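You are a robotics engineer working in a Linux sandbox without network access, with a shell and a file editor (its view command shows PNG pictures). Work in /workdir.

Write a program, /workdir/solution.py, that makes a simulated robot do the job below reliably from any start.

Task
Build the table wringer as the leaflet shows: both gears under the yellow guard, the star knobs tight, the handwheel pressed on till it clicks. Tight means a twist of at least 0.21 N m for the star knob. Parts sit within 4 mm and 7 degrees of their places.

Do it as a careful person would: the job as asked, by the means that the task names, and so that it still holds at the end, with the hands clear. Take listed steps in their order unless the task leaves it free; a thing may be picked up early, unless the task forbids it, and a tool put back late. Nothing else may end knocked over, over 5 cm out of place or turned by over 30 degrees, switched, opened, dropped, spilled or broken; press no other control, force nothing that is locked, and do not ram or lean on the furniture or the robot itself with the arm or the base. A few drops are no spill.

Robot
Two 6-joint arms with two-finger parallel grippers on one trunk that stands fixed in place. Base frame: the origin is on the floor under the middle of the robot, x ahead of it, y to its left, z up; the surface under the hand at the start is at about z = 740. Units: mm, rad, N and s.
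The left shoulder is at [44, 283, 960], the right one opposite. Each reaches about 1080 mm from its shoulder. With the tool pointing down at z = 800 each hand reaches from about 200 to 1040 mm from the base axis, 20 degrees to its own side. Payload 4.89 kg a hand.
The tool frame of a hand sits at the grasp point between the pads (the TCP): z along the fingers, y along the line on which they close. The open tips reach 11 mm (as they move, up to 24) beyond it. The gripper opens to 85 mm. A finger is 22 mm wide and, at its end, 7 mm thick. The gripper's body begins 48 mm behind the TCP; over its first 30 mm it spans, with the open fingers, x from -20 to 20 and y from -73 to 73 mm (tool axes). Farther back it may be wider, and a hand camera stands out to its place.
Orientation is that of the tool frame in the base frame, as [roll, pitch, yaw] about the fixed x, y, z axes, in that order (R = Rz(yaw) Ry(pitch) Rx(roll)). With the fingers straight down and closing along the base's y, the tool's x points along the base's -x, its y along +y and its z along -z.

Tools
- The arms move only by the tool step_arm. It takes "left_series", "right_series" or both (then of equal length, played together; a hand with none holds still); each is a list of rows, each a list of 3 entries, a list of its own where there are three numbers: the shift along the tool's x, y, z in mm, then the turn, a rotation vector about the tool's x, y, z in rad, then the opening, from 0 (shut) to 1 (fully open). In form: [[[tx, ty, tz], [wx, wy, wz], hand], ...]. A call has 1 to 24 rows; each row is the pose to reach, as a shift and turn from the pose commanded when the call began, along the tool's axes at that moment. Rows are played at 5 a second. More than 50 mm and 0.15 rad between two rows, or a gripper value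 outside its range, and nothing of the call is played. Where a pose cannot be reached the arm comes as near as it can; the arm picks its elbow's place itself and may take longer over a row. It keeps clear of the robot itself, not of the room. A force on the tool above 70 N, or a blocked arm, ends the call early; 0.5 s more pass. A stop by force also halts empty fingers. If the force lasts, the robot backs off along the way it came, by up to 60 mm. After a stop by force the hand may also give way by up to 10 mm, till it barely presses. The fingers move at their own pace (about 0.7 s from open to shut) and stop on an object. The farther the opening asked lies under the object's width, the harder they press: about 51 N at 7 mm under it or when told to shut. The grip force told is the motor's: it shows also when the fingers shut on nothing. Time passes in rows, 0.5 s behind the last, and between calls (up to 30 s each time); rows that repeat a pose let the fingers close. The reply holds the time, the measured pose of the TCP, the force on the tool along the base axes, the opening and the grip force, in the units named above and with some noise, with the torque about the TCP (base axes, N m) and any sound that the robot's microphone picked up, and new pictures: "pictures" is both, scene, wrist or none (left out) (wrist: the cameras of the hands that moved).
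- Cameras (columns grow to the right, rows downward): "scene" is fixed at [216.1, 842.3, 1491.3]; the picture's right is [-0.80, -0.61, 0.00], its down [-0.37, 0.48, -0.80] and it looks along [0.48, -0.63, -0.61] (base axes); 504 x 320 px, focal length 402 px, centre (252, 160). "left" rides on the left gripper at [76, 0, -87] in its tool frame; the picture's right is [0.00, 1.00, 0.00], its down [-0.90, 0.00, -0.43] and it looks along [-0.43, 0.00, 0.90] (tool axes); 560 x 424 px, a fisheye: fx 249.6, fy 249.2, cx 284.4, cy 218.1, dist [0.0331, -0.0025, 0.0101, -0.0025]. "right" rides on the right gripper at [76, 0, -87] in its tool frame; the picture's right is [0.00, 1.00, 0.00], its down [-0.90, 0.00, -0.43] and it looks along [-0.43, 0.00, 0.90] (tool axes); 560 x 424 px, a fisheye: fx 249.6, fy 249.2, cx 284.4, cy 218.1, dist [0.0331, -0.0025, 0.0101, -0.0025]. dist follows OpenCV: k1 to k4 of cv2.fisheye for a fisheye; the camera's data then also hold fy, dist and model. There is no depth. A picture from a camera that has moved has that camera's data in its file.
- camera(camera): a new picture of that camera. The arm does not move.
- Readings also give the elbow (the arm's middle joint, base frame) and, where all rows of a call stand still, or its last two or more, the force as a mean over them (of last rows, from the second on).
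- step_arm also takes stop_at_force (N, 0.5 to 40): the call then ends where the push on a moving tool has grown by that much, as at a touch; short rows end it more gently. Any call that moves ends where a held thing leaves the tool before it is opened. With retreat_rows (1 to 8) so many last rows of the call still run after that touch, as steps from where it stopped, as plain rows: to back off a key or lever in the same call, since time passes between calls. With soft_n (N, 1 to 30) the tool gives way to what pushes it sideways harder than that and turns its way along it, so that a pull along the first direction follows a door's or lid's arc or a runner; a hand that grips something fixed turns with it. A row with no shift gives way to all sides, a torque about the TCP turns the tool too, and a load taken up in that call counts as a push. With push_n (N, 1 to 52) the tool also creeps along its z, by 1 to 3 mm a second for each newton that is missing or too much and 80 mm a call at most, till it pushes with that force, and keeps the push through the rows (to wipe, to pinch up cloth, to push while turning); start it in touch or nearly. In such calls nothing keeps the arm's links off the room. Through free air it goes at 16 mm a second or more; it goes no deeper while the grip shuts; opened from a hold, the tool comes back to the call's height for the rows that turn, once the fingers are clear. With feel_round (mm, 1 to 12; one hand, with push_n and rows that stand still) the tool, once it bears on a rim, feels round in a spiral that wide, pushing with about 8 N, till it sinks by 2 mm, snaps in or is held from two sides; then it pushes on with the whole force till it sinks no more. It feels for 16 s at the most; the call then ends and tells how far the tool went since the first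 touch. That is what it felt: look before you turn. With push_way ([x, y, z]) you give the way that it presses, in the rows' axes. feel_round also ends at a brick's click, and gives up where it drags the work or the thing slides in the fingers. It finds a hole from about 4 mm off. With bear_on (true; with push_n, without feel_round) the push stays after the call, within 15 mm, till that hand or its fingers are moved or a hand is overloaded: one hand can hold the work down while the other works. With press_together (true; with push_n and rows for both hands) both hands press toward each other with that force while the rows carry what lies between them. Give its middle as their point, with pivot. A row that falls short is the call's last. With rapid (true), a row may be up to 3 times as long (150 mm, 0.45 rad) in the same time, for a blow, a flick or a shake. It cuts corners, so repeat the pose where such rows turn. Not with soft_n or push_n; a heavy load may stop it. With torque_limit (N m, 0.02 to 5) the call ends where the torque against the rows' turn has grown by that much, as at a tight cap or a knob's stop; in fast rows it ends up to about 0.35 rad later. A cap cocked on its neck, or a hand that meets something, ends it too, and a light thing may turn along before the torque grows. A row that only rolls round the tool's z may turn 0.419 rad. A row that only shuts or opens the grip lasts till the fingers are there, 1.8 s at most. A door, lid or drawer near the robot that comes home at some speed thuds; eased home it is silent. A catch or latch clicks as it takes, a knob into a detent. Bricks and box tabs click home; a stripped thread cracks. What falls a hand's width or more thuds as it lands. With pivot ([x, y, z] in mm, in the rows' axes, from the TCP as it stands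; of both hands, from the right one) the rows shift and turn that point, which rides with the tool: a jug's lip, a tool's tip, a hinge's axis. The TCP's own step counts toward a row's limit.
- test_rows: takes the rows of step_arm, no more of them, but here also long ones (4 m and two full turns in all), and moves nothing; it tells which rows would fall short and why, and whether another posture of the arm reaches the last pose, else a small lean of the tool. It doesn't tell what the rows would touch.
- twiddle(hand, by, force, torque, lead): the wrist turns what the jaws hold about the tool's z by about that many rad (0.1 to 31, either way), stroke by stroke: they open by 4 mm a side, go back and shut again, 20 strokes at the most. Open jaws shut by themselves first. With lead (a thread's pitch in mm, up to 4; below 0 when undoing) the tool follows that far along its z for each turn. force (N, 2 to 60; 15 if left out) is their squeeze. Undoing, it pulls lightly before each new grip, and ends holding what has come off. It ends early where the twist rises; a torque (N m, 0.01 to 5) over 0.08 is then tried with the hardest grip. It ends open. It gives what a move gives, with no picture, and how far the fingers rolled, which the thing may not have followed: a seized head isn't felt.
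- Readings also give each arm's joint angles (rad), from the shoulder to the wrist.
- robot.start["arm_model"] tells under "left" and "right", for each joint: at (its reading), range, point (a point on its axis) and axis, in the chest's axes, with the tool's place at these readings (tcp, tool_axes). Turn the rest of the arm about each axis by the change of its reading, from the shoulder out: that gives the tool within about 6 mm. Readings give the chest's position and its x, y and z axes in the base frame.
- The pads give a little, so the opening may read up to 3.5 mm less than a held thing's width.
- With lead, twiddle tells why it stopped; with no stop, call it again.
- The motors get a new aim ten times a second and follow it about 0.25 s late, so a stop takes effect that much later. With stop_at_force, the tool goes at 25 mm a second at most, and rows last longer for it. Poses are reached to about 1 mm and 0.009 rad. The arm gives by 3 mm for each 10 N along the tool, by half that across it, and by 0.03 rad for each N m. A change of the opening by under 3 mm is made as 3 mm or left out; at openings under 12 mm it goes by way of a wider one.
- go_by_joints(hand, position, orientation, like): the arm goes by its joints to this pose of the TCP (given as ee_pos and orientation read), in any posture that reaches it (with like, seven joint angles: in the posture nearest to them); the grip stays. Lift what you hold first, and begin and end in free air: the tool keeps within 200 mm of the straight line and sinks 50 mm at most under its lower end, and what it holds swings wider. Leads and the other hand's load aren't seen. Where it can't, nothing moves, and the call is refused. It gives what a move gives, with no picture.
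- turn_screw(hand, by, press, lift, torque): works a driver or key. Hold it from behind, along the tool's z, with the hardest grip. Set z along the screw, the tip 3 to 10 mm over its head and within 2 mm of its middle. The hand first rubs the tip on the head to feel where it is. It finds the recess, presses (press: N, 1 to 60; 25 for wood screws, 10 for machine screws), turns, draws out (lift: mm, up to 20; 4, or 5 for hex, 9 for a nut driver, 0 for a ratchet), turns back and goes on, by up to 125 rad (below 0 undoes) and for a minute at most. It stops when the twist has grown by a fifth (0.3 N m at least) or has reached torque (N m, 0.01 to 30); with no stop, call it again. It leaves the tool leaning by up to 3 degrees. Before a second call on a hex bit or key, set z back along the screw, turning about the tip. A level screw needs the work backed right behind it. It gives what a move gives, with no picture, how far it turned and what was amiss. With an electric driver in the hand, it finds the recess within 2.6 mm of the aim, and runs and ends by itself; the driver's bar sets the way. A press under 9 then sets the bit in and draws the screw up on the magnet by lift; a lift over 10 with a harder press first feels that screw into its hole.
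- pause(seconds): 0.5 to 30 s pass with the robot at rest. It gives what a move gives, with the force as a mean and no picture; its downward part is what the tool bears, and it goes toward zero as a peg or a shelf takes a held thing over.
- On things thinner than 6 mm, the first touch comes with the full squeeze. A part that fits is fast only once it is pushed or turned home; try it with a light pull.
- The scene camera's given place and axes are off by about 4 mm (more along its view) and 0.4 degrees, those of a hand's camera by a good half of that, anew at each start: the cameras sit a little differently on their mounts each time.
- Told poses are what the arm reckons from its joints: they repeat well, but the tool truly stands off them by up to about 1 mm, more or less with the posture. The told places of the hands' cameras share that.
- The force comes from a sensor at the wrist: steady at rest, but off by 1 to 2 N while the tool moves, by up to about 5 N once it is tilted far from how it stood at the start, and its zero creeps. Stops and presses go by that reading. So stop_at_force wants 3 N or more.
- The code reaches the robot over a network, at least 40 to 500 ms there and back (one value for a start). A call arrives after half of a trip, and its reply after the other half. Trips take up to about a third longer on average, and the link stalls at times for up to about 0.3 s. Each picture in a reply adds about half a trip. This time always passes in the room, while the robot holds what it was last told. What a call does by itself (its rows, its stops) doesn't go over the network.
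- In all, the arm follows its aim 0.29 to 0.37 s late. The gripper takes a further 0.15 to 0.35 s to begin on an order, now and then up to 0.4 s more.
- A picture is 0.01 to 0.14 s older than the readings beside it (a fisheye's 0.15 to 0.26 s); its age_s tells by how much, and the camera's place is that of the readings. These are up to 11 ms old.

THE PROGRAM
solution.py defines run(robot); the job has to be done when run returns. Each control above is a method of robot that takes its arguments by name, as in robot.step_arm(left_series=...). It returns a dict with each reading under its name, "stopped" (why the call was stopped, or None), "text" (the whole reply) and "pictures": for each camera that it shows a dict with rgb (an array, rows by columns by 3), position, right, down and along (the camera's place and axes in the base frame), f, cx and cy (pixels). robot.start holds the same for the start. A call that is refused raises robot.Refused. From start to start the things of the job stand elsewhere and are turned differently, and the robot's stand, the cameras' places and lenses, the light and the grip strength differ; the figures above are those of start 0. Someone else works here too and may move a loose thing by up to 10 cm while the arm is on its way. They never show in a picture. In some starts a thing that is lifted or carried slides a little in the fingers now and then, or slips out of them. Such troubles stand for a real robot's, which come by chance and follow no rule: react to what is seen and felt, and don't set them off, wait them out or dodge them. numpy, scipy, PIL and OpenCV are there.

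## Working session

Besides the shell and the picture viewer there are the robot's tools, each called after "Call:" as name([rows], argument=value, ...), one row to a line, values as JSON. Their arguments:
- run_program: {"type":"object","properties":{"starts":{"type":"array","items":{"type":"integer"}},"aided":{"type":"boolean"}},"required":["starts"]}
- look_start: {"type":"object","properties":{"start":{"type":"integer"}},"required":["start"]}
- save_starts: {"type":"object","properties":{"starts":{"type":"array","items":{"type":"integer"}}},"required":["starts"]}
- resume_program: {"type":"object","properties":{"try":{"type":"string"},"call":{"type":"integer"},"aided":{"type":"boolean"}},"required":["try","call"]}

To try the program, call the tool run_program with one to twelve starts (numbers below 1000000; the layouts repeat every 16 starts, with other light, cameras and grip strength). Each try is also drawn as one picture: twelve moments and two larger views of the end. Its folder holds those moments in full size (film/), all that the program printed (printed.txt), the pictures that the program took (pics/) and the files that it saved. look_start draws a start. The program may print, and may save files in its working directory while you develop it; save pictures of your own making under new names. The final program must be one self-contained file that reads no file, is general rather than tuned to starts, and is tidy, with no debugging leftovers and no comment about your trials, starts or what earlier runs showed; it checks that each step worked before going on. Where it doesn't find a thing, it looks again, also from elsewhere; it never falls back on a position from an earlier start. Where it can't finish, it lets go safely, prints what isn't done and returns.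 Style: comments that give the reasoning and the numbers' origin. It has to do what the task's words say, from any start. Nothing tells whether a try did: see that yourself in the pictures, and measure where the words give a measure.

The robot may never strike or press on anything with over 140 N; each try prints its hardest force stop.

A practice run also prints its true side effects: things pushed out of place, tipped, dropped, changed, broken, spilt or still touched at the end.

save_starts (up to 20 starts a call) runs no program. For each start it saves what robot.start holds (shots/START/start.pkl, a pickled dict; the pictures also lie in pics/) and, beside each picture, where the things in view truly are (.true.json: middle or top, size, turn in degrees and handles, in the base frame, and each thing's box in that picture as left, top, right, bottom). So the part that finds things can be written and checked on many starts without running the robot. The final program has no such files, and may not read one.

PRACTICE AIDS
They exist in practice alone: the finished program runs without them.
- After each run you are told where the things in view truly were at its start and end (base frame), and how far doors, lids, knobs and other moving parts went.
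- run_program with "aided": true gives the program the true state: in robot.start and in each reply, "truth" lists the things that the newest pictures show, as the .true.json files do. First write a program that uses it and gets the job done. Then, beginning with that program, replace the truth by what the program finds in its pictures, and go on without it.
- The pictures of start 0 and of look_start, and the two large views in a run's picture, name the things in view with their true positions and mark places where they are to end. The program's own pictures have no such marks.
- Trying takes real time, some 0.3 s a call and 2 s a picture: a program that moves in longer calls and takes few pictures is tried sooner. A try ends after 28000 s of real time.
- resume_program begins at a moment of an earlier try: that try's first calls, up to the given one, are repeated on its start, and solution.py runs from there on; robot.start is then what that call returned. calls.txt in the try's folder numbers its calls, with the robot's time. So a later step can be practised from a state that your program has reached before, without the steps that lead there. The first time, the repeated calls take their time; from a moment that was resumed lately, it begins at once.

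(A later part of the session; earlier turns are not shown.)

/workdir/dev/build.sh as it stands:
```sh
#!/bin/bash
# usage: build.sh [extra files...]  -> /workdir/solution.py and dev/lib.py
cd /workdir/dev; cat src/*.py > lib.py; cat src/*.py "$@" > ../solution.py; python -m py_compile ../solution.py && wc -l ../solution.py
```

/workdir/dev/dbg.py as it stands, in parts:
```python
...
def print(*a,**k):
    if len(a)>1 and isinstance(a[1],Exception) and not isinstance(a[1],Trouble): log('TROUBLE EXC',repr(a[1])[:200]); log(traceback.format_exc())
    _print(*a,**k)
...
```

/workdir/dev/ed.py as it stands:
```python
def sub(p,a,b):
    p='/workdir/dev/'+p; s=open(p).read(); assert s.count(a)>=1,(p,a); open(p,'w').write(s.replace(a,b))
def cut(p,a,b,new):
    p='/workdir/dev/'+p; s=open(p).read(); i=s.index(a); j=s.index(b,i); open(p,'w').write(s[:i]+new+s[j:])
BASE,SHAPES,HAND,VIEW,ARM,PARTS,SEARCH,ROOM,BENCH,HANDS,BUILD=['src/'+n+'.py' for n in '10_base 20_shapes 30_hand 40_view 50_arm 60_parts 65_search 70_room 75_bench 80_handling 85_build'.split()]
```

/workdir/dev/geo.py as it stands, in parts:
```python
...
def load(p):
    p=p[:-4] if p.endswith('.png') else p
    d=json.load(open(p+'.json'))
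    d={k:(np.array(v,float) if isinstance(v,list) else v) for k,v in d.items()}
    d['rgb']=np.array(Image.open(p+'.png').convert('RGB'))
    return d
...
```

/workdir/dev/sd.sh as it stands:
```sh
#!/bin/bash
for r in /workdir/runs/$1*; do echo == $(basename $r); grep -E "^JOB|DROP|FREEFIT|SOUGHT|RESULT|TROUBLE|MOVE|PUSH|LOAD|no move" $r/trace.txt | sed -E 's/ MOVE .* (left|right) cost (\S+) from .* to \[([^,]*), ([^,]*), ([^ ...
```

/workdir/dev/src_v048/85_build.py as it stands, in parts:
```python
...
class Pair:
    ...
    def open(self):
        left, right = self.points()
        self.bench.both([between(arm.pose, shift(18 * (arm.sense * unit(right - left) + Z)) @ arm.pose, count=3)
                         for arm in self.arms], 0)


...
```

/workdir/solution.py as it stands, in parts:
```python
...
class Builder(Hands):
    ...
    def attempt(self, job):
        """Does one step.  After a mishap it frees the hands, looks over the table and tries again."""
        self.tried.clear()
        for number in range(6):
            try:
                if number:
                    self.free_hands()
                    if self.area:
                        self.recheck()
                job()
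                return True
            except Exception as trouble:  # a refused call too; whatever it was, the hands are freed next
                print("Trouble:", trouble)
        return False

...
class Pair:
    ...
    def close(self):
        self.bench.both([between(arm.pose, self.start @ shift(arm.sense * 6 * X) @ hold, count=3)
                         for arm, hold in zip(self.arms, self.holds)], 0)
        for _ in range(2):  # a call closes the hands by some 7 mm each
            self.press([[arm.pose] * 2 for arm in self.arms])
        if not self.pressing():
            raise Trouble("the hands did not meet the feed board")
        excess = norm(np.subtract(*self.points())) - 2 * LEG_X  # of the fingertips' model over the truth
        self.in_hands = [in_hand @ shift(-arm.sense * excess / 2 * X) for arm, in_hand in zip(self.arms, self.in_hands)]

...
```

View /workdir/view/a.png

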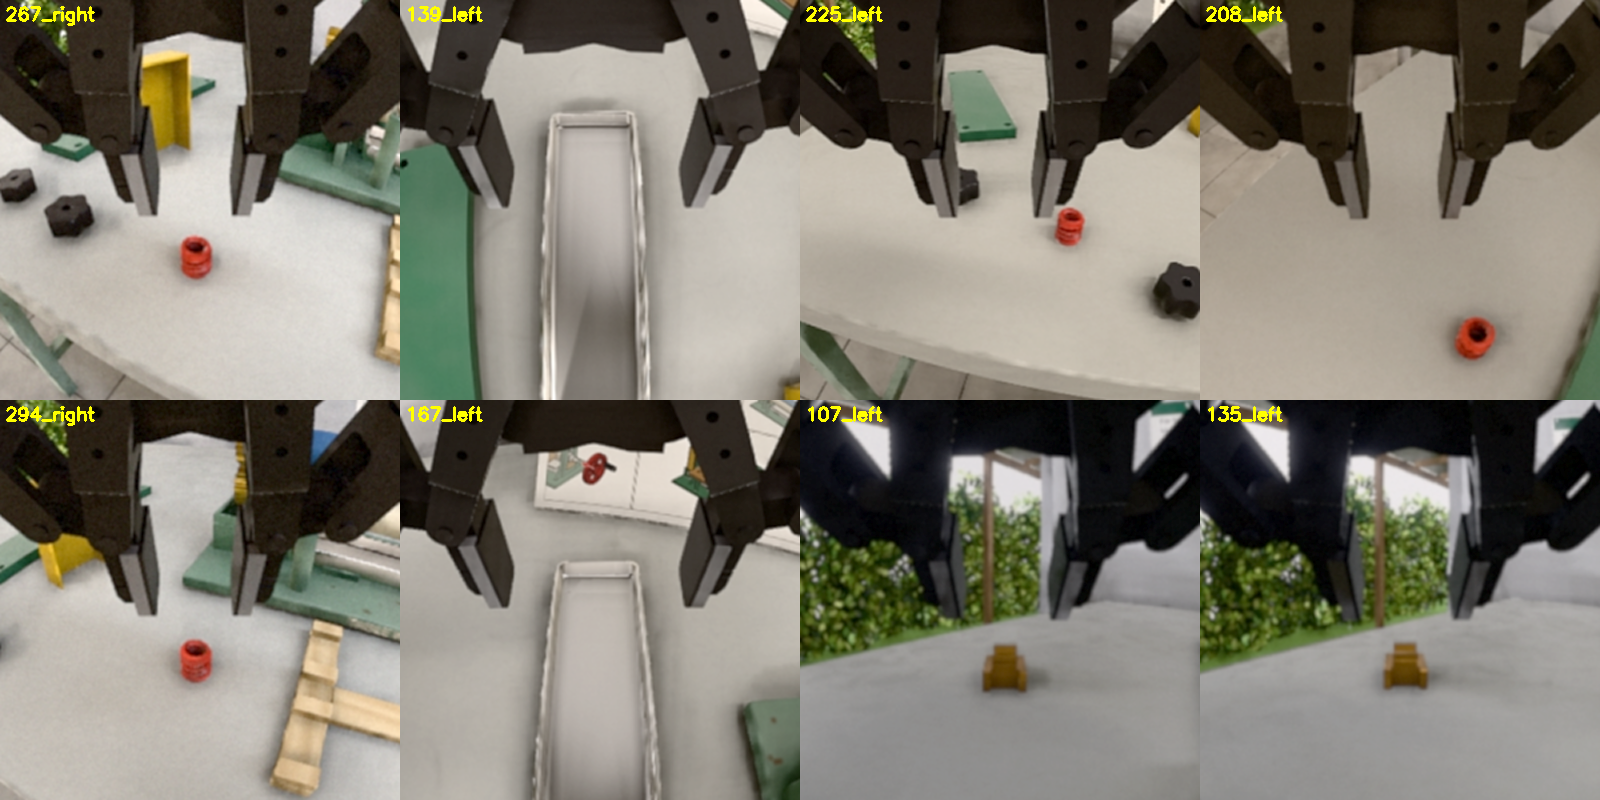

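```bash
cd /workdir/dev; cp ../solution.py final_048.py; cat > e.py <<'E'
from ed import *
sub(BUILD,'''        for number in range(6):
            try:
                if number:''','''        for number in range(14):  # a fallen part may need several grips, and can slip from each
            try:
                if number:''')
E
python e.py; ./build.sh dbg.py
```

```text
2803 ../solution.py
```

Call:
run_program(starts=[110], aided=true)

```text
start 110: the program ran to its end; ended at 1115 s after 520 calls; force stops 0; side effects: none; picture: runs/049_start110/film.png
truly, at the start (base frame, mm): wringer frame middle [868.0, -65.0, 827.0], turned 98.0 degrees; drip pan middle [841.0, 529.0, 748.0], turned -11.0 degrees; bronze bearing block middle [901.0, 293.0, 750.0], turned 32.0 degrees; black pressure block middle [669.0, -490.0, 754.0], turned -62.0 degrees; red spring middle [662.0, 228.0, 750.0], turned 61.0 degrees; bronze bearing block middle [804.0, 166.0, 750.0], turned 148.0 degrees; black pressure block middle [654.0, -382.0, 754.0], turned -110.0 degrees; red spring middle [625.0, 351.0, 750.0], turned 174.0 degrees; cream roller middle [716.0, 0.0, 766.0], turned -4.0 degrees; blue roller middle [653.0, 17.0, 766.0], turned -4.0 degrees; feed board middle [896.0, -308.0, 756.0], turned 21.0 degrees; feed board middle [928.0, -392.0, 756.0], turned 21.0 degrees; yellow gear guard middle [887.0, 214.0, 784.0], turned 41.0 degrees; top bar middle [838.0, 420.0, 746.0], turned -1.0 degrees; star knob middle [817.0, 251.0, 749.0], turned 174.0 degrees; star knob middle [707.0, 231.0, 749.0], turned -94.0 degrees
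truly, at the end (base frame, mm): wringer frame middle [842.0, -39.0, 827.0], turned 91.0 degrees; drip pan middle [842.0, -25.0, 762.0], turned 91.0 degrees; black pressure block middle [845.0, -140.0, 863.0], turned -89.0 degrees; red spring middle [845.0, -139.0, 879.0], turned 16.0 degrees; bronze bearing block middle [840.0, 90.0, 786.0], turned -89.0 degrees; black pressure block middle [839.0, 90.0, 863.0], turned 91.0 degrees; red spring middle [840.0, 90.0, 878.0], turned -179.0 degrees; cream roller middle [842.0, -23.0, 804.0], turned -179.0 degrees; blue roller middle [842.0, -35.0, 840.0], turned 1.0 degrees; feed board middle [905.0, -23.0, 818.0], turned 91.0 degrees; feed board middle [779.0, -25.0, 818.0], turned 91.0 degrees; yellow gear guard middle [845.0, -165.0, 822.0], turned 91.0 degrees; top bar middle [842.0, -25.0, 896.0], turned -89.0 degrees; star knob middle [861.0, 91.0, 911.0], turned 179.0 degrees; star knob middle [823.0, -140.0, 911.0], turned -91.0 degrees; red handwheel middle [840.0, 137.0, 804.0], turned 1.0 degrees
Trouble: the fingers met something at the top bar
jobs done 19 of 19
```

```bash
cd /workdir/dev; ./sd.sh 049 | head -70
```

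```text
== 049_start110
JOB 0 finding the parts call 0 t 0 cpu 0
JOB 1 placing the frame call 44 t 100.2 cpu 32
JOB 2 bronze block call 56 t 137.9 cpu 39
 mv left 4.3 ->844.2,-139.1,841.8 30 30
JOB 3 bronze block call 71 t 166.1 cpu 42
 mv left 4.2 ->838.3,90.9,842.0 10 10
JOB 4 drip pan call 93 t 211.5 cpu 45
 mv left 2.0 ->841.6,-24.5,754.3 10 10
JOB 5 cream roller call 111 t 245.1 cpu 48
 mv right 0.2 ->842.4,-24.5,805.2 15 8
JOB 6 blue roller call 133 t 299.5 cpu 50
 mv right 0.7 ->841.8,-24.2,841.1 7 7
JOB 7 black block call 153 t 331.1 cpu 52
 mv right 1.2 ->842.8,-139.3,854.0 20 20
JOB 8 black block call 169 t 361.9 cpu 54
 mv right 1.8 ->840.3,91.8,854.0 20 20
JOB 9 spring call 186 t 395.7 cpu 56
 mv right 1.7 ->843.6,-139.4,868.9 0 0
JOB 10 spring call 207 t 438.5 cpu 63
 mv left 1.6 ->839.9,91.0,869.7 10 10
JOB 11 guard call 222 t 464.1 cpu 64
 mv left 1.4 ->760.3,175.7,740.0 0 0
 mv right 1.1 ->845.3,-165.1,778.3 10 10
JOB 12 top bar call 250 t 516.0 cpu 68
 mv left 0.9 ->843.1,-24.4,890.0 20 20
TROUBLE the fingers met something at the top bar
 FREEFIT 64 guesses [269, 271, 273] 0.84 at [815. 479. 746.] up [ 0. -0. 1.] 6s
 SOUGHT mid [814.5 479.3 746. ] up [ 0. -0. 1.] tilt 0 | err [-0.5 0.3 -0. ] tilt 0
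 mv left 0.9 ->842.8,-24.9,890.0 20 20
 LOAD moved [-0.5, 0.2, -3.3, 0.0, 0.8, -0.0]
JOB 13 star knob call 288 t 592.7 cpu 85
 mv right 1.9 ->823.2,-139.0,901.9 10 10
JOB 14 star knob call 352 t 747.0 cpu 88
 mv left 1.9 ->862.5,90.7,901.9 10 10
JOB 15 far feed board call 412 t 907.0 cpu 89
 mv right 2.3 ->684.7,3.8,753.5 10 10
 LOAD moved [0.4, 0.1, -4.1, 0.0, 0.3, -0.3]
JOB 16 near feed board call 450 t 977.4 cpu 99
 mv right 2.1 ->684.7,3.8,753.5 10 10
 LOAD moved [-0.3, 0.6, -6.7, 0.1, 1.6, -0.3]
JOB 17 handwheel call 488 t 1035.5 cpu 107
 mv right 2.2 ->839.9,124.5,804.9 0 50
JOB 18 pressing the handwheel on call 503 t 1074.8 cpu 123
```

```bash
cd /workdir/dev; cat > e.py <<'E'
from ed import *
sub(BUILD,"# of the fingertips' model over the truth","# by so much the fingertips' model is off")
E
python e.py; ./build.sh; diff final_048.py ../solution.py; cp ../solution.py final_050.py; cp -r src src_v050; md5sum ../solution.py
```

```text
2676 ../solution.py
2550c2550
<         for number in range(6):
---
>         for number in range(14):  # a fallen part may need several grips, and can slip from each
2600c2600
<         excess = norm(np.subtract(*self.points())) - 2 * LEG_X  # of the fingertips' model over the truth
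---
>         excess = norm(np.subtract(*self.points())) - 2 * LEG_X  # by so much the fingertips' model is off
519f6c7efd7da0a12eaa4a9d808e6387  ../solution.py
```

Call:
run_program(starts=[116,117,118,119,120,121,122,123,124,125,126,127])

```text
start 116: the program ran to its end; ended at 1105 s after 535 calls; force stops 0; side effects: none; picture: runs/050_start116/film.png
truly, at the start (base frame, mm): wringer frame middle [895.0, 31.0, 827.0], turned -99.0 degrees; drip pan middle [961.0, 342.0, 748.0], turned 177.0 degrees; bronze bearing block middle [735.0, 399.0, 750.0], turned 171.0 degrees; black pressure block middle [630.0, -407.0, 754.0], turned -43.0 degrees; red spring middle [733.0, 256.0, 750.0], turned 53.0 degrees; bronze bearing block middle [814.0, 340.0, 750.0], turned -141.0 degrees; black pressure block middle [701.0, -410.0, 754.0], turned 72.0 degrees; red spring middle [649.0, 347.0, 750.0], turned -118.0 degrees; cream roller middle [729.0, 39.0, 766.0], turned 10.0 degrees; blue roller middle [663.0, 42.0, 766.0], turned 10.0 degrees; feed board middle [896.0, -251.0, 756.0], turned 20.0 degrees; feed board middle [927.0, -335.0, 756.0], turned 20.0 degrees; yellow gear guard middle [809.0, 265.0, 784.0], turned 151.0 degrees; top bar middle [781.0, 526.0, 746.0], turned 26.0 degrees; star knob middle [669.0, 260.0, 749.0], turned -27.0 degrees; star knob middle [1014.0, 415.0, 749.0], turned -14.0 degrees
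truly, at the end (base frame, mm): wringer frame middle [861.0, 66.0, 827.0], turned -91.0 degrees; drip pan middle [862.0, 51.0, 762.0], turned 89.0 degrees; black pressure block middle [858.0, -65.0, 863.0], turned -91.0 degrees; red spring middle [858.0, -64.0, 879.0], turned 8.0 degrees; black pressure block middle [863.0, 166.0, 863.0], turned 89.0 degrees; cream roller middle [861.0, 49.0, 804.0], turned -1.0 degrees; blue roller middle [861.0, 63.0, 840.0], turned -1.0 degrees; feed board middle [924.0, 50.0, 818.0], turned 89.0 degrees; feed board middle [797.0, 52.0, 818.0], turned -91.0 degrees; yellow gear guard middle [863.0, 191.0, 822.0], turned -91.0 degrees; top bar middle [860.0, 51.0, 896.0], turned -91.0 degrees; star knob middle [885.0, 165.0, 911.0], turned -14.0 degrees; star knob middle [837.0, -64.0, 911.0], turned -6.0 degrees; red handwheel middle [858.0, -110.0, 804.0], turned -1.0 degrees
Done: finding the parts
Done: placing the frame
Trouble: the bronze block slipped out of the hand
Done: bronze block
Done: bronze block
Done: drip pan
Done: cream roller
Done: blue roller
Done: black block
Done: black block
Done: spring
Done: spring
Done: guard
Trouble: the fingers met something at the top bar
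Done: top bar
Done: star knob
Done: star knob
Done: far feed board
Done: near feed board
Done: handwheel
Done: pressing the handwheel on

start 117: the program ran to its end; ended at 1308 s after 552 calls; force stops 0; side effects: none; picture: runs/050_start117/film.png
truly, at the start (base frame, mm): wringer frame middle [989.0, -66.0, 827.0], turned -99.0 degrees; drip pan middle [969.0, 232.0, 748.0], turned 18.0 degrees; bronze bearing block middle [850.0, -30.0, 750.0], turned 38.0 degrees; black pressure block middle [846.0, -152.0, 754.0], turned 94.0 degrees; red spring middle [862.0, 120.0, 750.0], turned -12.0 degrees; bronze bearing block middle [725.0, 402.0, 750.0], turned 169.0 degrees; black pressure block middle [733.0, -419.0, 754.0], turned 34.0 degrees; red spring middle [957.0, 124.0, 750.0], turned -35.0 degrees; cream roller middle [765.0, -4.0, 766.0], turned -11.0 degrees; blue roller middle [704.0, 21.0, 766.0], turned -11.0 degrees; feed board middle [957.0, -347.0, 756.0], turned -9.0 degrees; feed board middle [943.0, -436.0, 756.0], turned -9.0 degrees; yellow gear guard middle [804.0, 453.0, 784.0], turned 109.0 degrees; top bar middle [915.0, 360.0, 746.0], turned -4.0 degrees; star knob middle [693.0, 214.0, 749.0], turned 23.0 degrees; star knob middle [668.0, 408.0, 749.0], turned -34.0 degrees
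truly, at the end (base frame, mm): wringer frame middle [916.0, 91.0, 827.0], turned -94.0 degrees; drip pan middle [915.0, 76.0, 762.0], turned 86.0 degrees; black pressure block middle [922.0, 192.0, 863.0], turned 86.0 degrees; red spring middle [906.0, -38.0, 878.0], turned -33.0 degrees; bronze bearing block middle [923.0, 191.0, 786.0], turned 86.0 degrees; black pressure block middle [906.0, -38.0, 863.0], turned -94.0 degrees; red spring middle [921.0, 192.0, 878.0], turned 4.0 degrees; cream roller middle [915.0, 75.0, 804.0], turned -4.0 degrees; blue roller middle [915.0, 88.0, 840.0], turned -4.0 degrees; feed board middle [851.0, 81.0, 818.0], turned 86.0 degrees; feed board middle [977.0, 72.0, 818.0], turned 86.0 degrees; yellow gear guard middle [925.0, 217.0, 822.0], turned -94.0 degrees; top bar middle [915.0, 76.0, 896.0], turned -94.0 degrees; star knob middle [885.0, -37.0, 911.0], turned 55.0 degrees; star knob middle [944.0, 189.0, 911.0], turned -25.0 degrees; red handwheel middle [904.0, -85.0, 804.0], turned -4.0 degrees
Done: finding the parts
Done: placing the frame
Done: bronze block
Trouble: the bronze block is not where it was
Done: bronze block
Done: drip pan
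Done: cream roller
Done: blue roller
Done: black block
Done: black block
Done: spring
Done: spring
Done: guard
Done: top bar
Done: star knob
Done: star knob
Done: far feed board
Done: near feed board
Done: handwheel
Done: pressing the handwheel on

start 118: the program ran to its end; ended at 1164 s after 564 calls; force stops 0; side effects: none; picture: runs/050_start118/film.png
truly, at the start (base frame, mm): wringer frame middle [928.0, 6.0, 827.0], turned -77.0 degrees; drip pan middle [817.0, 352.0, 748.0], turned -6.0 degrees; bronze bearing block middle [774.0, 523.0, 750.0], turned 114.0 degrees; black pressure block middle [651.0, -454.0, 754.0], turned -123.0 degrees; red spring middle [655.0, 257.0, 750.0], turned 24.0 degrees; bronze bearing block middle [703.0, 251.0, 750.0], turned -155.0 degrees; black pressure block middle [728.0, -377.0, 754.0], turned 114.0 degrees; red spring middle [1022.0, 196.0, 750.0], turned -163.0 degrees; cream roller middle [731.0, 26.0, 766.0], turned 11.0 degrees; blue roller middle [666.0, 27.0, 766.0], turned 11.0 degrees; feed board middle [922.0, -310.0, 756.0], turned -9.0 degrees; feed board middle [908.0, -399.0, 756.0], turned -9.0 degrees; yellow gear guard middle [943.0, 267.0, 784.0], turned -28.0 degrees; top bar middle [749.0, 441.0, 746.0], turned 2.0 degrees; star knob middle [871.0, 589.0, 749.0], turned 140.0 degrees; star knob middle [684.0, 522.0, 749.0], turned 58.0 degrees
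truly, at the end (base frame, mm): wringer frame middle [850.0, 91.0, 827.0], turned -79.0 degrees; drip pan middle [854.0, 76.0, 762.0], turned 101.0 degrees; black pressure block middle [830.0, 189.0, 863.0], turned -79.0 degrees; red spring middle [831.0, 190.0, 879.0], turned 32.0 degrees; black pressure block middle [876.0, -36.0, 863.0], turned 101.0 degrees; red spring middle [874.0, -37.0, 879.0], turned -151.0 degrees; cream roller middle [853.0, 75.0, 804.0], turned 11.0 degrees; blue roller middle [852.0, 89.0, 840.0], turned 11.0 degrees; feed board middle [791.0, 65.0, 818.0], turned 101.0 degrees; feed board middle [914.0, 89.0, 818.0], turned 101.0 degrees; yellow gear guard middle [825.0, 215.0, 822.0], turned -79.0 degrees; top bar middle [853.0, 77.0, 896.0], turned -79.0 degrees; star knob middle [852.0, 194.0, 911.0], turned 157.0 degrees; star knob middle [855.0, -40.0, 911.0], turned 41.0 degrees; red handwheel middle [884.0, -81.0, 804.0], turned 11.0 degrees; wheel stand middle [698.0, -222.0, 752.0], turned -76.0 degrees
Done: finding the parts
Done: placing the frame
Done: bronze block
Done: bronze block
Done: drip pan
Done: cream roller
Done: blue roller
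Done: black block
Trouble: the fingers missed the black block
Done: black block
Done: spring
Done: spring
Done: guard
Done: top bar
Done: star knob
Done: star knob
Done: far feed board
Trouble: the feed board does not go over its pins
Done: near feed board
Done: handwheel
Done: pressing the handwheel on

start 119: the program ran to its end; ended at 1270 s after 537 calls; force stops 0; side effects: none; picture: runs/050_start119/film.png
truly, at the start (base frame, mm): wringer frame middle [867.0, -55.0, 827.0], turned 87.0 degrees; drip pan middle [876.0, 312.0, 748.0], turned 5.0 degrees; bronze bearing block middle [636.0, 258.0, 750.0], turned -104.0 degrees; black pressure block middle [744.0, -562.0, 754.0], turned 48.0 degrees; red spring middle [673.0, 176.0, 750.0], turned 24.0 degrees; bronze bearing block middle [923.0, 514.0, 750.0], turned 169.0 degrees; black pressure block middle [619.0, -312.0, 754.0], turned 172.0 degrees; red spring middle [649.0, 433.0, 750.0], turned -147.0 degrees; cream roller middle [734.0, -8.0, 766.0], turned -2.0 degrees; blue roller middle [670.0, 8.0, 766.0], turned -2.0 degrees; feed board middle [905.0, -348.0, 756.0], turned -3.0 degrees; feed board middle [901.0, -438.0, 756.0], turned -3.0 degrees; yellow gear guard middle [989.0, 229.0, 784.0], turned -128.0 degrees; top bar middle [851.0, 409.0, 746.0], turned -2.0 degrees; star knob middle [759.0, 543.0, 749.0], turned -58.0 degrees; star knob middle [809.0, 237.0, 749.0], turned -84.0 degrees
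truly, at the end (base frame, mm): wringer frame middle [857.0, 12.0, 827.0], turned 88.0 degrees; drip pan middle [857.0, 27.0, 762.0], turned 88.0 degrees; black pressure block middle [853.0, -87.0, 863.0], turned 88.0 degrees; red spring middle [852.0, -87.0, 878.0], turned -9.0 degrees; bronze bearing block middle [861.0, 142.0, 786.0], turned 88.0 degrees; black pressure block middle [860.0, 142.0, 863.0], turned -92.0 degrees; cream roller middle [857.0, 28.0, 804.0], turned -2.0 degrees; blue roller middle [857.0, 15.0, 840.0], turned -2.0 degrees; feed board middle [794.0, 29.0, 818.0], turned 88.0 degrees; feed board middle [920.0, 25.0, 818.0], turned 88.0 degrees; yellow gear guard middle [852.0, -114.0, 822.0], turned 88.0 degrees; top bar middle [856.0, 27.0, 896.0], turned -92.0 degrees; star knob middle [832.0, -87.0, 911.0], turned -66.0 degrees; star knob middle [882.0, 141.0, 911.0], turned -51.0 degrees; red handwheel middle [862.0, 188.0, 804.0], turned -2.0 degrees; wheel stand middle [706.0, -222.0, 752.0], turned -101.0 degrees
Done: finding the parts
Done: placing the frame
Trouble: the bronze block does not go in
Done: bronze block
Done: bronze block
Done: drip pan
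Done: cream roller
Done: blue roller
Done: black block
Done: black block
Done: spring
Done: spring
Done: guard
Done: top bar
Done: star knob
Done: star knob
Done: far feed board
Done: near feed board
Done: handwheel
Done: pressing the handwheel on

start 120: the program ran to its end; ended at 1355 s after 595 calls; force stops 0; side effects: none; picture: runs/050_start120/film.png
truly, at the start (base frame, mm): wringer frame middle [960.0, -125.0, 827.0], turned -85.0 degrees; drip pan middle [968.0, 266.0, 748.0], turned 7.0 degrees; bronze bearing block middle [747.0, 459.0, 750.0], turned -167.0 degrees; black pressure block middle [743.0, -379.0, 754.0], turned 82.0 degrees; red spring middle [887.0, 485.0, 750.0], turned 50.0 degrees; bronze bearing block middle [806.0, 223.0, 750.0], turned 28.0 degrees; black pressure block middle [771.0, -551.0, 754.0], turned 99.0 degrees; red spring middle [707.0, 192.0, 750.0], turned 12.0 degrees; cream roller middle [787.0, 4.0, 766.0], turned 2.0 degrees; blue roller middle [722.0, 15.0, 766.0], turned 2.0 degrees; feed board middle [911.0, -351.0, 756.0], turned 3.0 degrees; feed board middle [916.0, -441.0, 756.0], turned 3.0 degrees; yellow gear guard middle [811.0, 286.0, 784.0], turned -106.0 degrees; top bar middle [894.0, 372.0, 746.0], turned -3.0 degrees; star knob middle [882.0, 180.0, 749.0], turned -120.0 degrees; star knob middle [698.0, 284.0, 749.0], turned 59.0 degrees
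truly, at the end (base frame, mm): wringer frame middle [905.0, 42.0, 827.0], turned -88.0 degrees; drip pan middle [905.0, 28.0, 762.0], turned -88.0 degrees; bronze bearing block middle [902.0, 142.0, 786.0], turned 93.0 degrees; black pressure block middle [900.0, 141.0, 863.0], turned 92.0 degrees; red spring middle [910.0, -88.0, 879.0], turned 110.0 degrees; black pressure block middle [910.0, -89.0, 863.0], turned 92.0 degrees; red spring middle [901.0, 142.0, 879.0], turned 37.0 degrees; cream roller middle [905.0, 25.0, 804.0], turned 2.0 degrees; blue roller middle [906.0, 39.0, 840.0], turned 2.0 degrees; feed board middle [842.0, 24.0, 818.0], turned 92.0 degrees; feed board middle [968.0, 30.0, 818.0], turned 92.0 degrees; yellow gear guard middle [900.0, 167.0, 822.0], turned -88.0 degrees; top bar middle [906.0, 26.0, 896.0], turned -88.0 degrees; star knob middle [922.0, 142.0, 911.0], turned -99.0 degrees; star knob middle [889.0, -89.0, 911.0], turned 77.0 degrees; red handwheel middle [912.0, -134.0, 804.0], turned 2.0 degrees
Done: finding the parts
Done: placing the frame
Done: bronze block
Done: bronze block
Trouble: the drip pan slipped out of the hand
Done: drip pan
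Done: cream roller
Done: blue roller
Done: black block
Done: black block
Trouble: the spring slipped out of the hand
Trouble: the spring slipped out of the hand
Done: spring
Done: spring
Done: guard
Done: top bar
Done: star knob
Done: star knob
Done: far feed board
Done: near feed board
Done: handwheel
Done: pressing the handwheel on

start 121: the program ran to its end; ended at 1176 s after 556 calls; force stops 0; side effects: none; picture: runs/050_start121/film.png
truly, at the start (base frame, mm): wringer frame middle [855.0, -107.0, 827.0], turned -94.0 degrees; drip pan middle [896.0, 275.0, 748.0], turned 174.0 degrees; bronze bearing block middle [891.0, 490.0, 750.0], turned 100.0 degrees; black pressure block middle [694.0, -293.0, 754.0], turned 77.0 degrees; red spring middle [768.0, 292.0, 750.0], turned -49.0 degrees; bronze bearing block middle [867.0, 100.0, 750.0], turned 18.0 degrees; black pressure block middle [801.0, -624.0, 754.0], turned -155.0 degrees; red spring middle [701.0, 375.0, 750.0], turned -154.0 degrees; cream roller middle [708.0, -64.0, 766.0], turned -6.0 degrees; blue roller middle [646.0, -43.0, 766.0], turned -6.0 degrees; feed board middle [971.0, -397.0, 756.0], turned 10.0 degrees; feed board middle [986.0, -486.0, 756.0], turned 10.0 degrees; yellow gear guard middle [776.0, 160.0, 784.0], turned -91.0 degrees; top bar middle [859.0, 377.0, 746.0], turned 0.0 degrees; star knob middle [755.0, 220.0, 749.0], turned 46.0 degrees; star knob middle [680.0, 147.0, 749.0], turned -154.0 degrees
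truly, at the end (base frame, mm): wringer frame middle [840.0, -33.0, 827.0], turned -92.0 degrees; drip pan middle [839.0, -47.0, 762.0], turned -92.0 degrees; bronze bearing block middle [843.0, 68.0, 786.0], turned 88.0 degrees; black pressure block middle [843.0, 67.0, 863.0], turned 88.0 degrees; red spring middle [835.0, -162.0, 878.0], turned -108.0 degrees; black pressure block middle [836.0, -163.0, 863.0], turned -92.0 degrees; cream roller middle [839.0, -49.0, 804.0], turned -2.0 degrees; blue roller middle [840.0, -37.0, 840.0], turned 178.0 degrees; feed board middle [902.0, -49.0, 818.0], turned 88.0 degrees; feed board middle [776.0, -45.0, 818.0], turned 88.0 degrees; yellow gear guard middle [844.0, 94.0, 822.0], turned -91.0 degrees; top bar middle [839.0, -48.0, 896.0], turned -92.0 degrees; star knob middle [814.0, -162.0, 911.0], turned 56.0 degrees; star knob middle [864.0, 67.0, 911.0], turned -123.0 degrees; red handwheel middle [834.0, -208.0, 804.0], turned -2.0 degrees; wheel stand middle [771.0, -359.0, 752.0], turned -82.0 degrees
Done: finding the parts
Done: placing the frame
Done: bronze block
Trouble: the bronze block does not go in
Done: bronze block
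Trouble: the drip pan slipped out of the hand
Done: drip pan
Done: cream roller
Done: blue roller
Done: black block
Done: black block
Done: spring
Done: spring
Done: guard
Done: top bar
Done: star knob
Done: star knob
Done: far feed board
Done: near feed board
Done: handwheel
Done: pressing the handwheel on

start 122: the program ran to its end; ended at 979 s after 482 calls; force stops 0; side effects: none; picture: runs/050_start122/film.png
truly, at the start (base frame, mm): wringer frame middle [879.0, -77.0, 827.0], turned -78.0 degrees; drip pan middle [825.0, 356.0, 748.0], turned 2.0 degrees; bronze bearing block middle [853.0, 211.0, 750.0], turned -15.0 degrees; black pressure block middle [741.0, -487.0, 754.0], turned -152.0 degrees; red spring middle [644.0, 401.0, 750.0], turned -52.0 degrees; bronze bearing block middle [753.0, 509.0, 750.0], turned -18.0 degrees; black pressure block middle [660.0, -362.0, 754.0], turned 77.0 degrees; red spring middle [737.0, 240.0, 750.0], turned -10.0 degrees; cream roller middle [706.0, -14.0, 766.0], turned 6.0 degrees; blue roller middle [641.0, -7.0, 766.0], turned 6.0 degrees; feed board middle [880.0, -317.0, 756.0], turned 18.0 degrees; feed board middle [907.0, -403.0, 756.0], turned 18.0 degrees; yellow gear guard middle [938.0, 195.0, 784.0], turned -155.0 degrees; top bar middle [929.0, 504.0, 746.0], turned -156.0 degrees; star knob middle [712.0, 448.0, 749.0], turned 143.0 degrees; star knob middle [646.0, 292.0, 749.0], turned -94.0 degrees
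truly, at the end (base frame, mm): wringer frame middle [829.0, 18.0, 827.0], turned -90.0 degrees; drip pan middle [830.0, 3.0, 762.0], turned 89.0 degrees; black pressure block middle [829.0, 119.0, 863.0], turned -90.0 degrees; bronze bearing block middle [830.0, 118.0, 786.0], turned -90.0 degrees; black pressure block middle [829.0, -113.0, 863.0], turned 90.0 degrees; red spring middle [828.0, -113.0, 878.0], turned -54.0 degrees; cream roller middle [830.0, 1.0, 804.0], turned 0.0 degrees; blue roller middle [829.0, 15.0, 840.0], turned 0.0 degrees; feed board middle [892.0, 3.0, 818.0], turned 90.0 degrees; feed board middle [766.0, 3.0, 818.0], turned 90.0 degrees; yellow gear guard middle [829.0, 144.0, 822.0], turned -90.0 degrees; top bar middle [829.0, 3.0, 896.0], turned 90.0 degrees; star knob middle [807.0, -112.0, 911.0], turned 135.0 degrees; star knob middle [851.0, 118.0, 911.0], turned -65.0 degrees; red handwheel middle [829.0, -158.0, 804.0], turned 0.0 degrees; wheel stand middle [700.0, -285.0, 752.0], turned -87.0 degrees
Done: finding the parts
Done: placing the frame
Done: bronze block
Done: bronze block
Done: drip pan
Done: cream roller
Done: blue roller
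Done: black block
Done: black block
Done: spring
Done: spring
Done: guard
Done: top bar
Done: star knob
Done: star knob
Done: far feed board
Done: near feed board
Done: handwheel
Done: pressing the handwheel on

start 123: the program ran to its end; ended at 1068 s after 484 calls; force stops 0; side effects: none; picture: runs/050_start123/film.png
truly, at the start (base frame, mm): wringer frame middle [907.0, 82.0, 827.0], turned -104.0 degrees; drip pan middle [714.0, 391.0, 748.0], turned -14.0 degrees; bronze bearing block middle [942.0, 339.0, 750.0], turned 108.0 degrees; black pressure block middle [615.0, -291.0, 754.0], turned -131.0 degrees; red spring middle [970.0, 275.0, 750.0], turned -127.0 degrees; bronze bearing block middle [652.0, 627.0, 750.0], turned 95.0 degrees; black pressure block middle [708.0, -435.0, 754.0], turned -69.0 degrees; red spring middle [804.0, 656.0, 750.0], turned 48.0 degrees; cream roller middle [746.0, 97.0, 766.0], turned -1.0 degrees; blue roller middle [682.0, 112.0, 766.0], turned -1.0 degrees; feed board middle [934.0, -234.0, 756.0], turned 23.0 degrees; feed board middle [969.0, -317.0, 756.0], turned 23.0 degrees; yellow gear guard middle [986.0, 476.0, 784.0], turned -106.0 degrees; top bar middle [812.0, 514.0, 746.0], turned -7.0 degrees; star knob middle [621.0, 532.0, 749.0], turned -137.0 degrees; star knob middle [681.0, 303.0, 749.0], turned 121.0 degrees
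truly, at the end (base frame, mm): wringer frame middle [877.0, 89.0, 827.0], turned -94.0 degrees; drip pan middle [875.0, 73.0, 762.0], turned 85.0 degrees; black pressure block middle [885.0, 188.0, 863.0], turned -95.0 degrees; red spring middle [866.0, -42.0, 878.0], turned -146.0 degrees; black pressure block middle [867.0, -42.0, 863.0], turned -95.0 degrees; cream roller middle [875.0, 72.0, 804.0], turned -4.0 degrees; blue roller middle [877.0, 85.0, 840.0], turned 176.0 degrees; feed board middle [938.0, 69.0, 818.0], turned 86.0 degrees; feed board middle [813.0, 78.0, 818.0], turned 86.0 degrees; yellow gear guard middle [887.0, 214.0, 822.0], turned -94.0 degrees; top bar middle [876.0, 74.0, 896.0], turned -94.0 degrees; star knob middle [846.0, -39.0, 911.0], turned -160.0 degrees; star knob middle [906.0, 187.0, 911.0], turned 142.0 degrees; red handwheel middle [863.0, -87.0, 804.0], turned -4.0 degrees
Done: finding the parts
Done: placing the frame
Done: bronze block
Done: bronze block
Done: drip pan
Done: cream roller
Done: blue roller
Done: black block
Done: black block
Done: spring
Done: spring
Done: guard
Done: top bar
Done: star knob
Done: star knob
Done: far feed board
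Done: near feed board
Done: handwheel
Done: pressing the handwheel on

start 124: the program ran to its end; ended at 1068 s after 514 calls; force stops 0; side effects: none; picture: runs/050_start124/film.png
truly, at the start (base frame, mm): wringer frame middle [889.0, -109.0, 827.0], turned -83.0 degrees; drip pan middle [917.0, 265.0, 748.0], turned 3.0 degrees; bronze bearing block middle [823.0, 108.0, 750.0], turned 35.0 degrees; black pressure block middle [676.0, -475.0, 754.0], turned 50.0 degrees; red spring middle [769.0, 199.0, 750.0], turned -76.0 degrees; bronze bearing block middle [835.0, 345.0, 750.0], turned 152.0 degrees; black pressure block middle [667.0, -207.0, 754.0], turned 63.0 degrees; red spring middle [762.0, 245.0, 750.0], turned 62.0 degrees; cream roller middle [735.0, 21.0, 766.0], turned 3.0 degrees; blue roller middle [670.0, 32.0, 766.0], turned 3.0 degrees; feed board middle [905.0, -363.0, 756.0], turned 24.0 degrees; feed board middle [941.0, -445.0, 756.0], turned 24.0 degrees; yellow gear guard middle [1079.0, 156.0, 784.0], turned -42.0 degrees; top bar middle [829.0, 472.0, 746.0], turned -161.0 degrees; star knob middle [650.0, 235.0, 749.0], turned 179.0 degrees; star knob middle [653.0, 349.0, 749.0], turned -50.0 degrees
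truly, at the end (base frame, mm): wringer frame middle [856.0, 15.0, 827.0], turned -84.0 degrees; drip pan middle [857.0, 0.0, 762.0], turned -84.0 degrees; black pressure block middle [871.0, -114.0, 863.0], turned 96.0 degrees; red spring middle [844.0, 114.0, 878.0], turned -68.0 degrees; bronze bearing block middle [845.0, 115.0, 786.0], turned 96.0 degrees; black pressure block middle [845.0, 115.0, 863.0], turned 96.0 degrees; red spring middle [872.0, -114.0, 879.0], turned 22.0 degrees; cream roller middle [858.0, -1.0, 804.0], turned 6.0 degrees; blue roller middle [856.0, 11.0, 840.0], turned 6.0 degrees; feed board middle [795.0, -6.0, 818.0], turned 96.0 degrees; feed board middle [920.0, 8.0, 818.0], turned 96.0 degrees; yellow gear guard middle [842.0, 141.0, 822.0], turned -83.0 degrees; top bar middle [858.0, 1.0, 896.0], turned 97.0 degrees; star knob middle [850.0, -116.0, 911.0], turned -178.0 degrees; star knob middle [866.0, 117.0, 911.0], turned -44.0 degrees; red handwheel middle [876.0, -160.0, 804.0], turned 6.0 degrees
Done: finding the parts
Done: placing the frame
Done: bronze block
Done: bronze block
Done: drip pan
Done: cream roller
Done: blue roller
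Done: black block
Done: black block
Done: spring
Done: spring
Done: guard
Done: top bar
Done: star knob
Done: star knob
Done: far feed board
Done: near feed board
Done: handwheel
Done: pressing the handwheel on

start 125: the program ran to its end; ended at 1053 s after 464 calls; force stops 0; side effects: none; picture: runs/050_start125/film.png
truly, at the start (base frame, mm): wringer frame middle [851.0, -24.0, 827.0], turned -87.0 degrees; drip pan middle [938.0, 333.0, 748.0], turned -14.0 degrees; bronze bearing block middle [829.0, 245.0, 750.0], turned 141.0 degrees; black pressure block middle [784.0, -543.0, 754.0], turned -157.0 degrees; red spring middle [687.0, 231.0, 750.0], turned -79.0 degrees; bronze bearing block middle [1015.0, -16.0, 750.0], turned -122.0 degrees; black pressure block middle [723.0, -444.0, 754.0], turned 1.0 degrees; red spring middle [619.0, 224.0, 750.0], turned -4.0 degrees; cream roller middle [695.0, -7.0, 766.0], turned -1.0 degrees; blue roller middle [632.0, 7.0, 766.0], turned -1.0 degrees; feed board middle [937.0, -295.0, 756.0], turned 3.0 degrees; feed board middle [941.0, -385.0, 756.0], turned 3.0 degrees; yellow gear guard middle [972.0, 160.0, 784.0], turned -6.0 degrees; top bar middle [828.0, 489.0, 746.0], turned -161.0 degrees; star knob middle [769.0, 209.0, 749.0], turned 135.0 degrees; star knob middle [641.0, 531.0, 749.0], turned 71.0 degrees
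truly, at the end (base frame, mm): wringer frame middle [822.0, 15.0, 827.0], turned -91.0 degrees; drip pan middle [822.0, 0.0, 762.0], turned -91.0 degrees; black pressure block middle [824.0, 115.0, 863.0], turned -91.0 degrees; black pressure block middle [820.0, -115.0, 863.0], turned 89.0 degrees; red spring middle [820.0, -116.0, 879.0], turned -53.0 degrees; cream roller middle [821.0, -2.0, 804.0], turned -1.0 degrees; blue roller middle [823.0, 10.0, 840.0], turned -1.0 degrees; feed board middle [759.0, 1.0, 818.0], turned 89.0 degrees; feed board middle [885.0, -1.0, 818.0], turned 89.0 degrees; yellow gear guard middle [824.0, 140.0, 822.0], turned -91.0 degrees; top bar middle [821.0, -1.0, 896.0], turned 89.0 degrees; star knob middle [799.0, -115.0, 911.0], turned 169.0 degrees; star knob middle [845.0, 115.0, 911.0], turned 69.0 degrees; red handwheel middle [819.0, -161.0, 804.0], turned -1.0 degrees; wheel stand middle [697.0, -267.0, 752.0], turned -91.0 degrees
Done: finding the parts
Done: placing the frame
Done: bronze block
Done: bronze block
Done: drip pan
Done: cream roller
Done: blue roller
Done: black block
Done: black block
Done: spring
Done: spring
Done: guard
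Done: top bar
Done: star knob
Done: star knob
Done: far feed board
Done: near feed board
Done: handwheel
Done: pressing the handwheel on

start 126: the program ran to its end; ended at 1124 s after 518 calls; force stops 0; side effects: none; picture: runs/050_start126/film.png
truly, at the start (base frame, mm): wringer frame middle [868.0, -65.0, 827.0], turned 98.0 degrees; drip pan middle [841.0, 530.0, 748.0], turned -11.0 degrees; bronze bearing block middle [901.0, 293.0, 750.0], turned 32.0 degrees; black pressure block middle [669.0, -490.0, 754.0], turned -62.0 degrees; red spring middle [662.0, 228.0, 750.0], turned 61.0 degrees; bronze bearing block middle [804.0, 166.0, 750.0], turned 148.0 degrees; black pressure block middle [654.0, -382.0, 754.0], turned -110.0 degrees; red spring middle [625.0, 352.0, 750.0], turned 174.0 degrees; cream roller middle [716.0, 0.0, 766.0], turned -4.0 degrees; blue roller middle [653.0, 18.0, 766.0], turned -4.0 degrees; feed board middle [896.0, -308.0, 756.0], turned 21.0 degrees; feed board middle [928.0, -391.0, 756.0], turned 21.0 degrees; yellow gear guard middle [887.0, 214.0, 784.0], turned 41.0 degrees; top bar middle [838.0, 421.0, 746.0], turned -1.0 degrees; star knob middle [817.0, 251.0, 749.0], turned 174.0 degrees; star knob middle [706.0, 231.0, 749.0], turned -94.0 degrees
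truly, at the end (base frame, mm): wringer frame middle [841.0, -39.0, 827.0], turned 91.0 degrees; drip pan middle [841.0, -24.0, 762.0], turned 91.0 degrees; black pressure block middle [843.0, -140.0, 863.0], turned -89.0 degrees; red spring middle [844.0, -139.0, 878.0], turned 16.0 degrees; bronze bearing block middle [839.0, 90.0, 786.0], turned -89.0 degrees; black pressure block middle [839.0, 90.0, 863.0], turned 91.0 degrees; red spring middle [839.0, 90.0, 878.0], turned 174.0 degrees; cream roller middle [842.0, -23.0, 804.0], turned 1.0 degrees; blue roller middle [841.0, -35.0, 840.0], turned 1.0 degrees; feed board middle [904.0, -23.0, 818.0], turned 91.0 degrees; feed board middle [778.0, -25.0, 818.0], turned 91.0 degrees; yellow gear guard middle [843.0, -166.0, 822.0], turned 91.0 degrees; top bar middle [842.0, -25.0, 896.0], turned -89.0 degrees; star knob middle [861.0, 91.0, 911.0], turned -169.0 degrees; star knob middle [822.0, -140.0, 911.0], turned -79.0 degrees; red handwheel middle [839.0, 137.0, 804.0], turned 1.0 degrees
Done: finding the parts
Done: placing the frame
Done: bronze block
Done: bronze block
Done: drip pan
Done: cream roller
Done: blue roller
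Done: black block
Done: black block
Done: spring
Done: spring
Done: guard
Done: top bar
Trouble: the fingers missed the star knob
Done: star knob
Done: star knob
Done: far feed board
Done: near feed board
Done: handwheel
Done: pressing the handwheel on

start 127: the program ran to its end; ended at 1534 s after 610 calls; force stops 1, the hardest at 82 N; side effects: none; picture: runs/050_start127/film.png
truly, at the start (base frame, mm): wringer frame middle [848.0, 13.0, 827.0], turned -91.0 degrees; drip pan middle [862.0, 337.0, 748.0], turned -4.0 degrees; bronze bearing block middle [670.0, 187.0, 750.0], turned 116.0 degrees; black pressure block middle [664.0, -191.0, 754.0], turned 68.0 degrees; red spring middle [886.0, 199.0, 750.0], turned 64.0 degrees; bronze bearing block middle [993.0, 1.0, 750.0], turned 99.0 degrees; black pressure block middle [655.0, -298.0, 754.0], turned 90.0 degrees; red spring middle [767.0, 240.0, 750.0], turned 3.0 degrees; cream roller middle [721.0, -2.0, 766.0], turned 0.0 degrees; blue roller middle [657.0, 11.0, 766.0], turned 0.0 degrees; feed board middle [908.0, -341.0, 756.0], turned -21.0 degrees; feed board middle [876.0, -425.0, 756.0], turned -21.0 degrees; yellow gear guard middle [1008.0, 185.0, 784.0], turned 160.0 degrees; top bar middle [943.0, 421.0, 746.0], turned 2.0 degrees; star knob middle [775.0, 427.0, 749.0], turned -10.0 degrees; star knob middle [670.0, 361.0, 749.0], turned 161.0 degrees
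truly, at the end (base frame, mm): wringer frame middle [822.0, 3.0, 827.0], turned -100.0 degrees; drip pan middle [820.0, -11.0, 762.0], turned 80.0 degrees; bronze bearing block middle [840.0, 102.0, 786.0], turned -100.0 degrees; black pressure block middle [840.0, 102.0, 863.0], turned 80.0 degrees; red spring middle [801.0, -125.0, 879.0], turned 87.0 degrees; black pressure block middle [800.0, -126.0, 863.0], turned 80.0 degrees; cream roller middle [819.0, -13.0, 804.0], turned 170.0 degrees; blue roller middle [822.0, 0.0, 840.0], turned -10.0 degrees; feed board middle [757.0, -1.0, 818.0], turned 80.0 degrees; feed board middle [881.0, -23.0, 818.0], turned 80.0 degrees; yellow gear guard middle [843.0, 128.0, 822.0], turned -100.0 degrees; top bar middle [819.0, -12.0, 896.0], turned -100.0 degrees; star knob middle [778.0, -121.0, 911.0], turned -15.0 degrees; star knob middle [860.0, 98.0, 911.0], turned 163.0 degrees; red handwheel middle [792.0, -171.0, 804.0], turned -10.0 degrees
Done: finding the parts
Done: placing the frame
Done: bronze block
Done: bronze block
Done: drip pan
Trouble: the cream roller does not go in
Done: cream roller
Trouble: the blue roller is not where it was
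Done: blue roller
Done: black block
Done: black block
Done: spring
Done: spring
Done: guard
Done: top bar
Done: star knob
Trouble: the fingers missed the star knob
Done: star knob
Done: far feed board
Done: near feed board
Done: handwheel
Done: pressing the handwheel on
```

```bash
cd /workdir/dev; grep -v "step_arm$\|camera$" ../runs/050_start127/calls.txt | head; cat > t.py <<'E'
import glob,json,sys,numpy as np
fs=sorted(glob.glob(f'/workdir/runs/{sys.argv[1]}/pics/*.json'),key=lambda f:int(f.split('/')[-1].split('_')[0]))[int(sys.argv[2]):int(sys.argv[3])]
print(' '.join(f.split('/')[-1][:5]+str(np.round(json.load(open(f))['position']).astype(int).tolist()).replace(' ','') for f in fs))
E
python t.py 050_start127 19 90; ls ../runs/050_start127/film
```

```text
331 883.6 s pause
051_l[832,288,896] 053_l[884,116,960] 057_l[789,243,886] 066_l[741,116,1008] 073_l[721,116,990] 076_l[927,164,830] 083_l[575,267,821] 092_r[652,135,920] 099_r[768,-116,1038] 106_r[770,-116,1021] 110_l[818,343,927] 117_l[726,-56,969] 127_l[845,-44,940] 130_l[768,75,925] 137_l[822,74,1038] 156_l[823,76,1038] 172_l[826,77,1035] 194_l[754,481,1116] 197_l[717,171,1115] 200_r[756,-479,1117] 202_r[714,-170,1117] 206_l[686,18,998] 208_l[573,15,922] 211_r[654,-127,923] 214_r[587,-46,896] 217_l[750,-45,980] 220_l[751,68,945] 224_r[659,-3,1005] 226_r[517,-1,909] 229_l[622,177,909] 233_r[739,-9,994] 239_r[768,-79,1034] 249_r[741,-76,957] 251_r[636,-74,931] 254_l[755,481,1116] 256_l[716,172,1118] 259_r[755,-479,1116] 261_r[716,-170,1118] 265_l[648,2,978] 267_l[534,2,945] 270_r[591,-98,945] 274_l[643,78,932] 280_l[820,65,1042] 288_l[814,66,1005] 290_l[491,-122,812] 297_l[705,126,956] 305_l[657,138,918] 308_r[467,-298,813] 315_r[664,-101,956] 325_r[613,-93,909] 328_l[664,240,906] 335_l[748,118,1026] 341_l[737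,120,1033] 343_l[774,264,888] 349_l[693,-105,1010] 355_l[673,-102,1015] 357_l[892,230,942] 364_l[847,173,923] 370_l[875,223,989] 377_l[832,74,1068] 384_l[834,85,1029] 387_l[816,419,882] 394_l[770,105,1009] 400_l[842,115,1030] 402_l[568,344,906] 408_l[785,48,1035] 469_l[672,419,906] 478_l[756,481,1114] 480_l[715,172,1117] 483_r[754,-480,1116] 485_r[715,-170,1115]
00_0s.png
01_41s.png
02_93s.png
03_176s.png
04_251s.png
05_349s.png
06_447s.png
07_695s.png
08_949s.png
09_1176s.png
10_1380s.png
11_1534s.png
```

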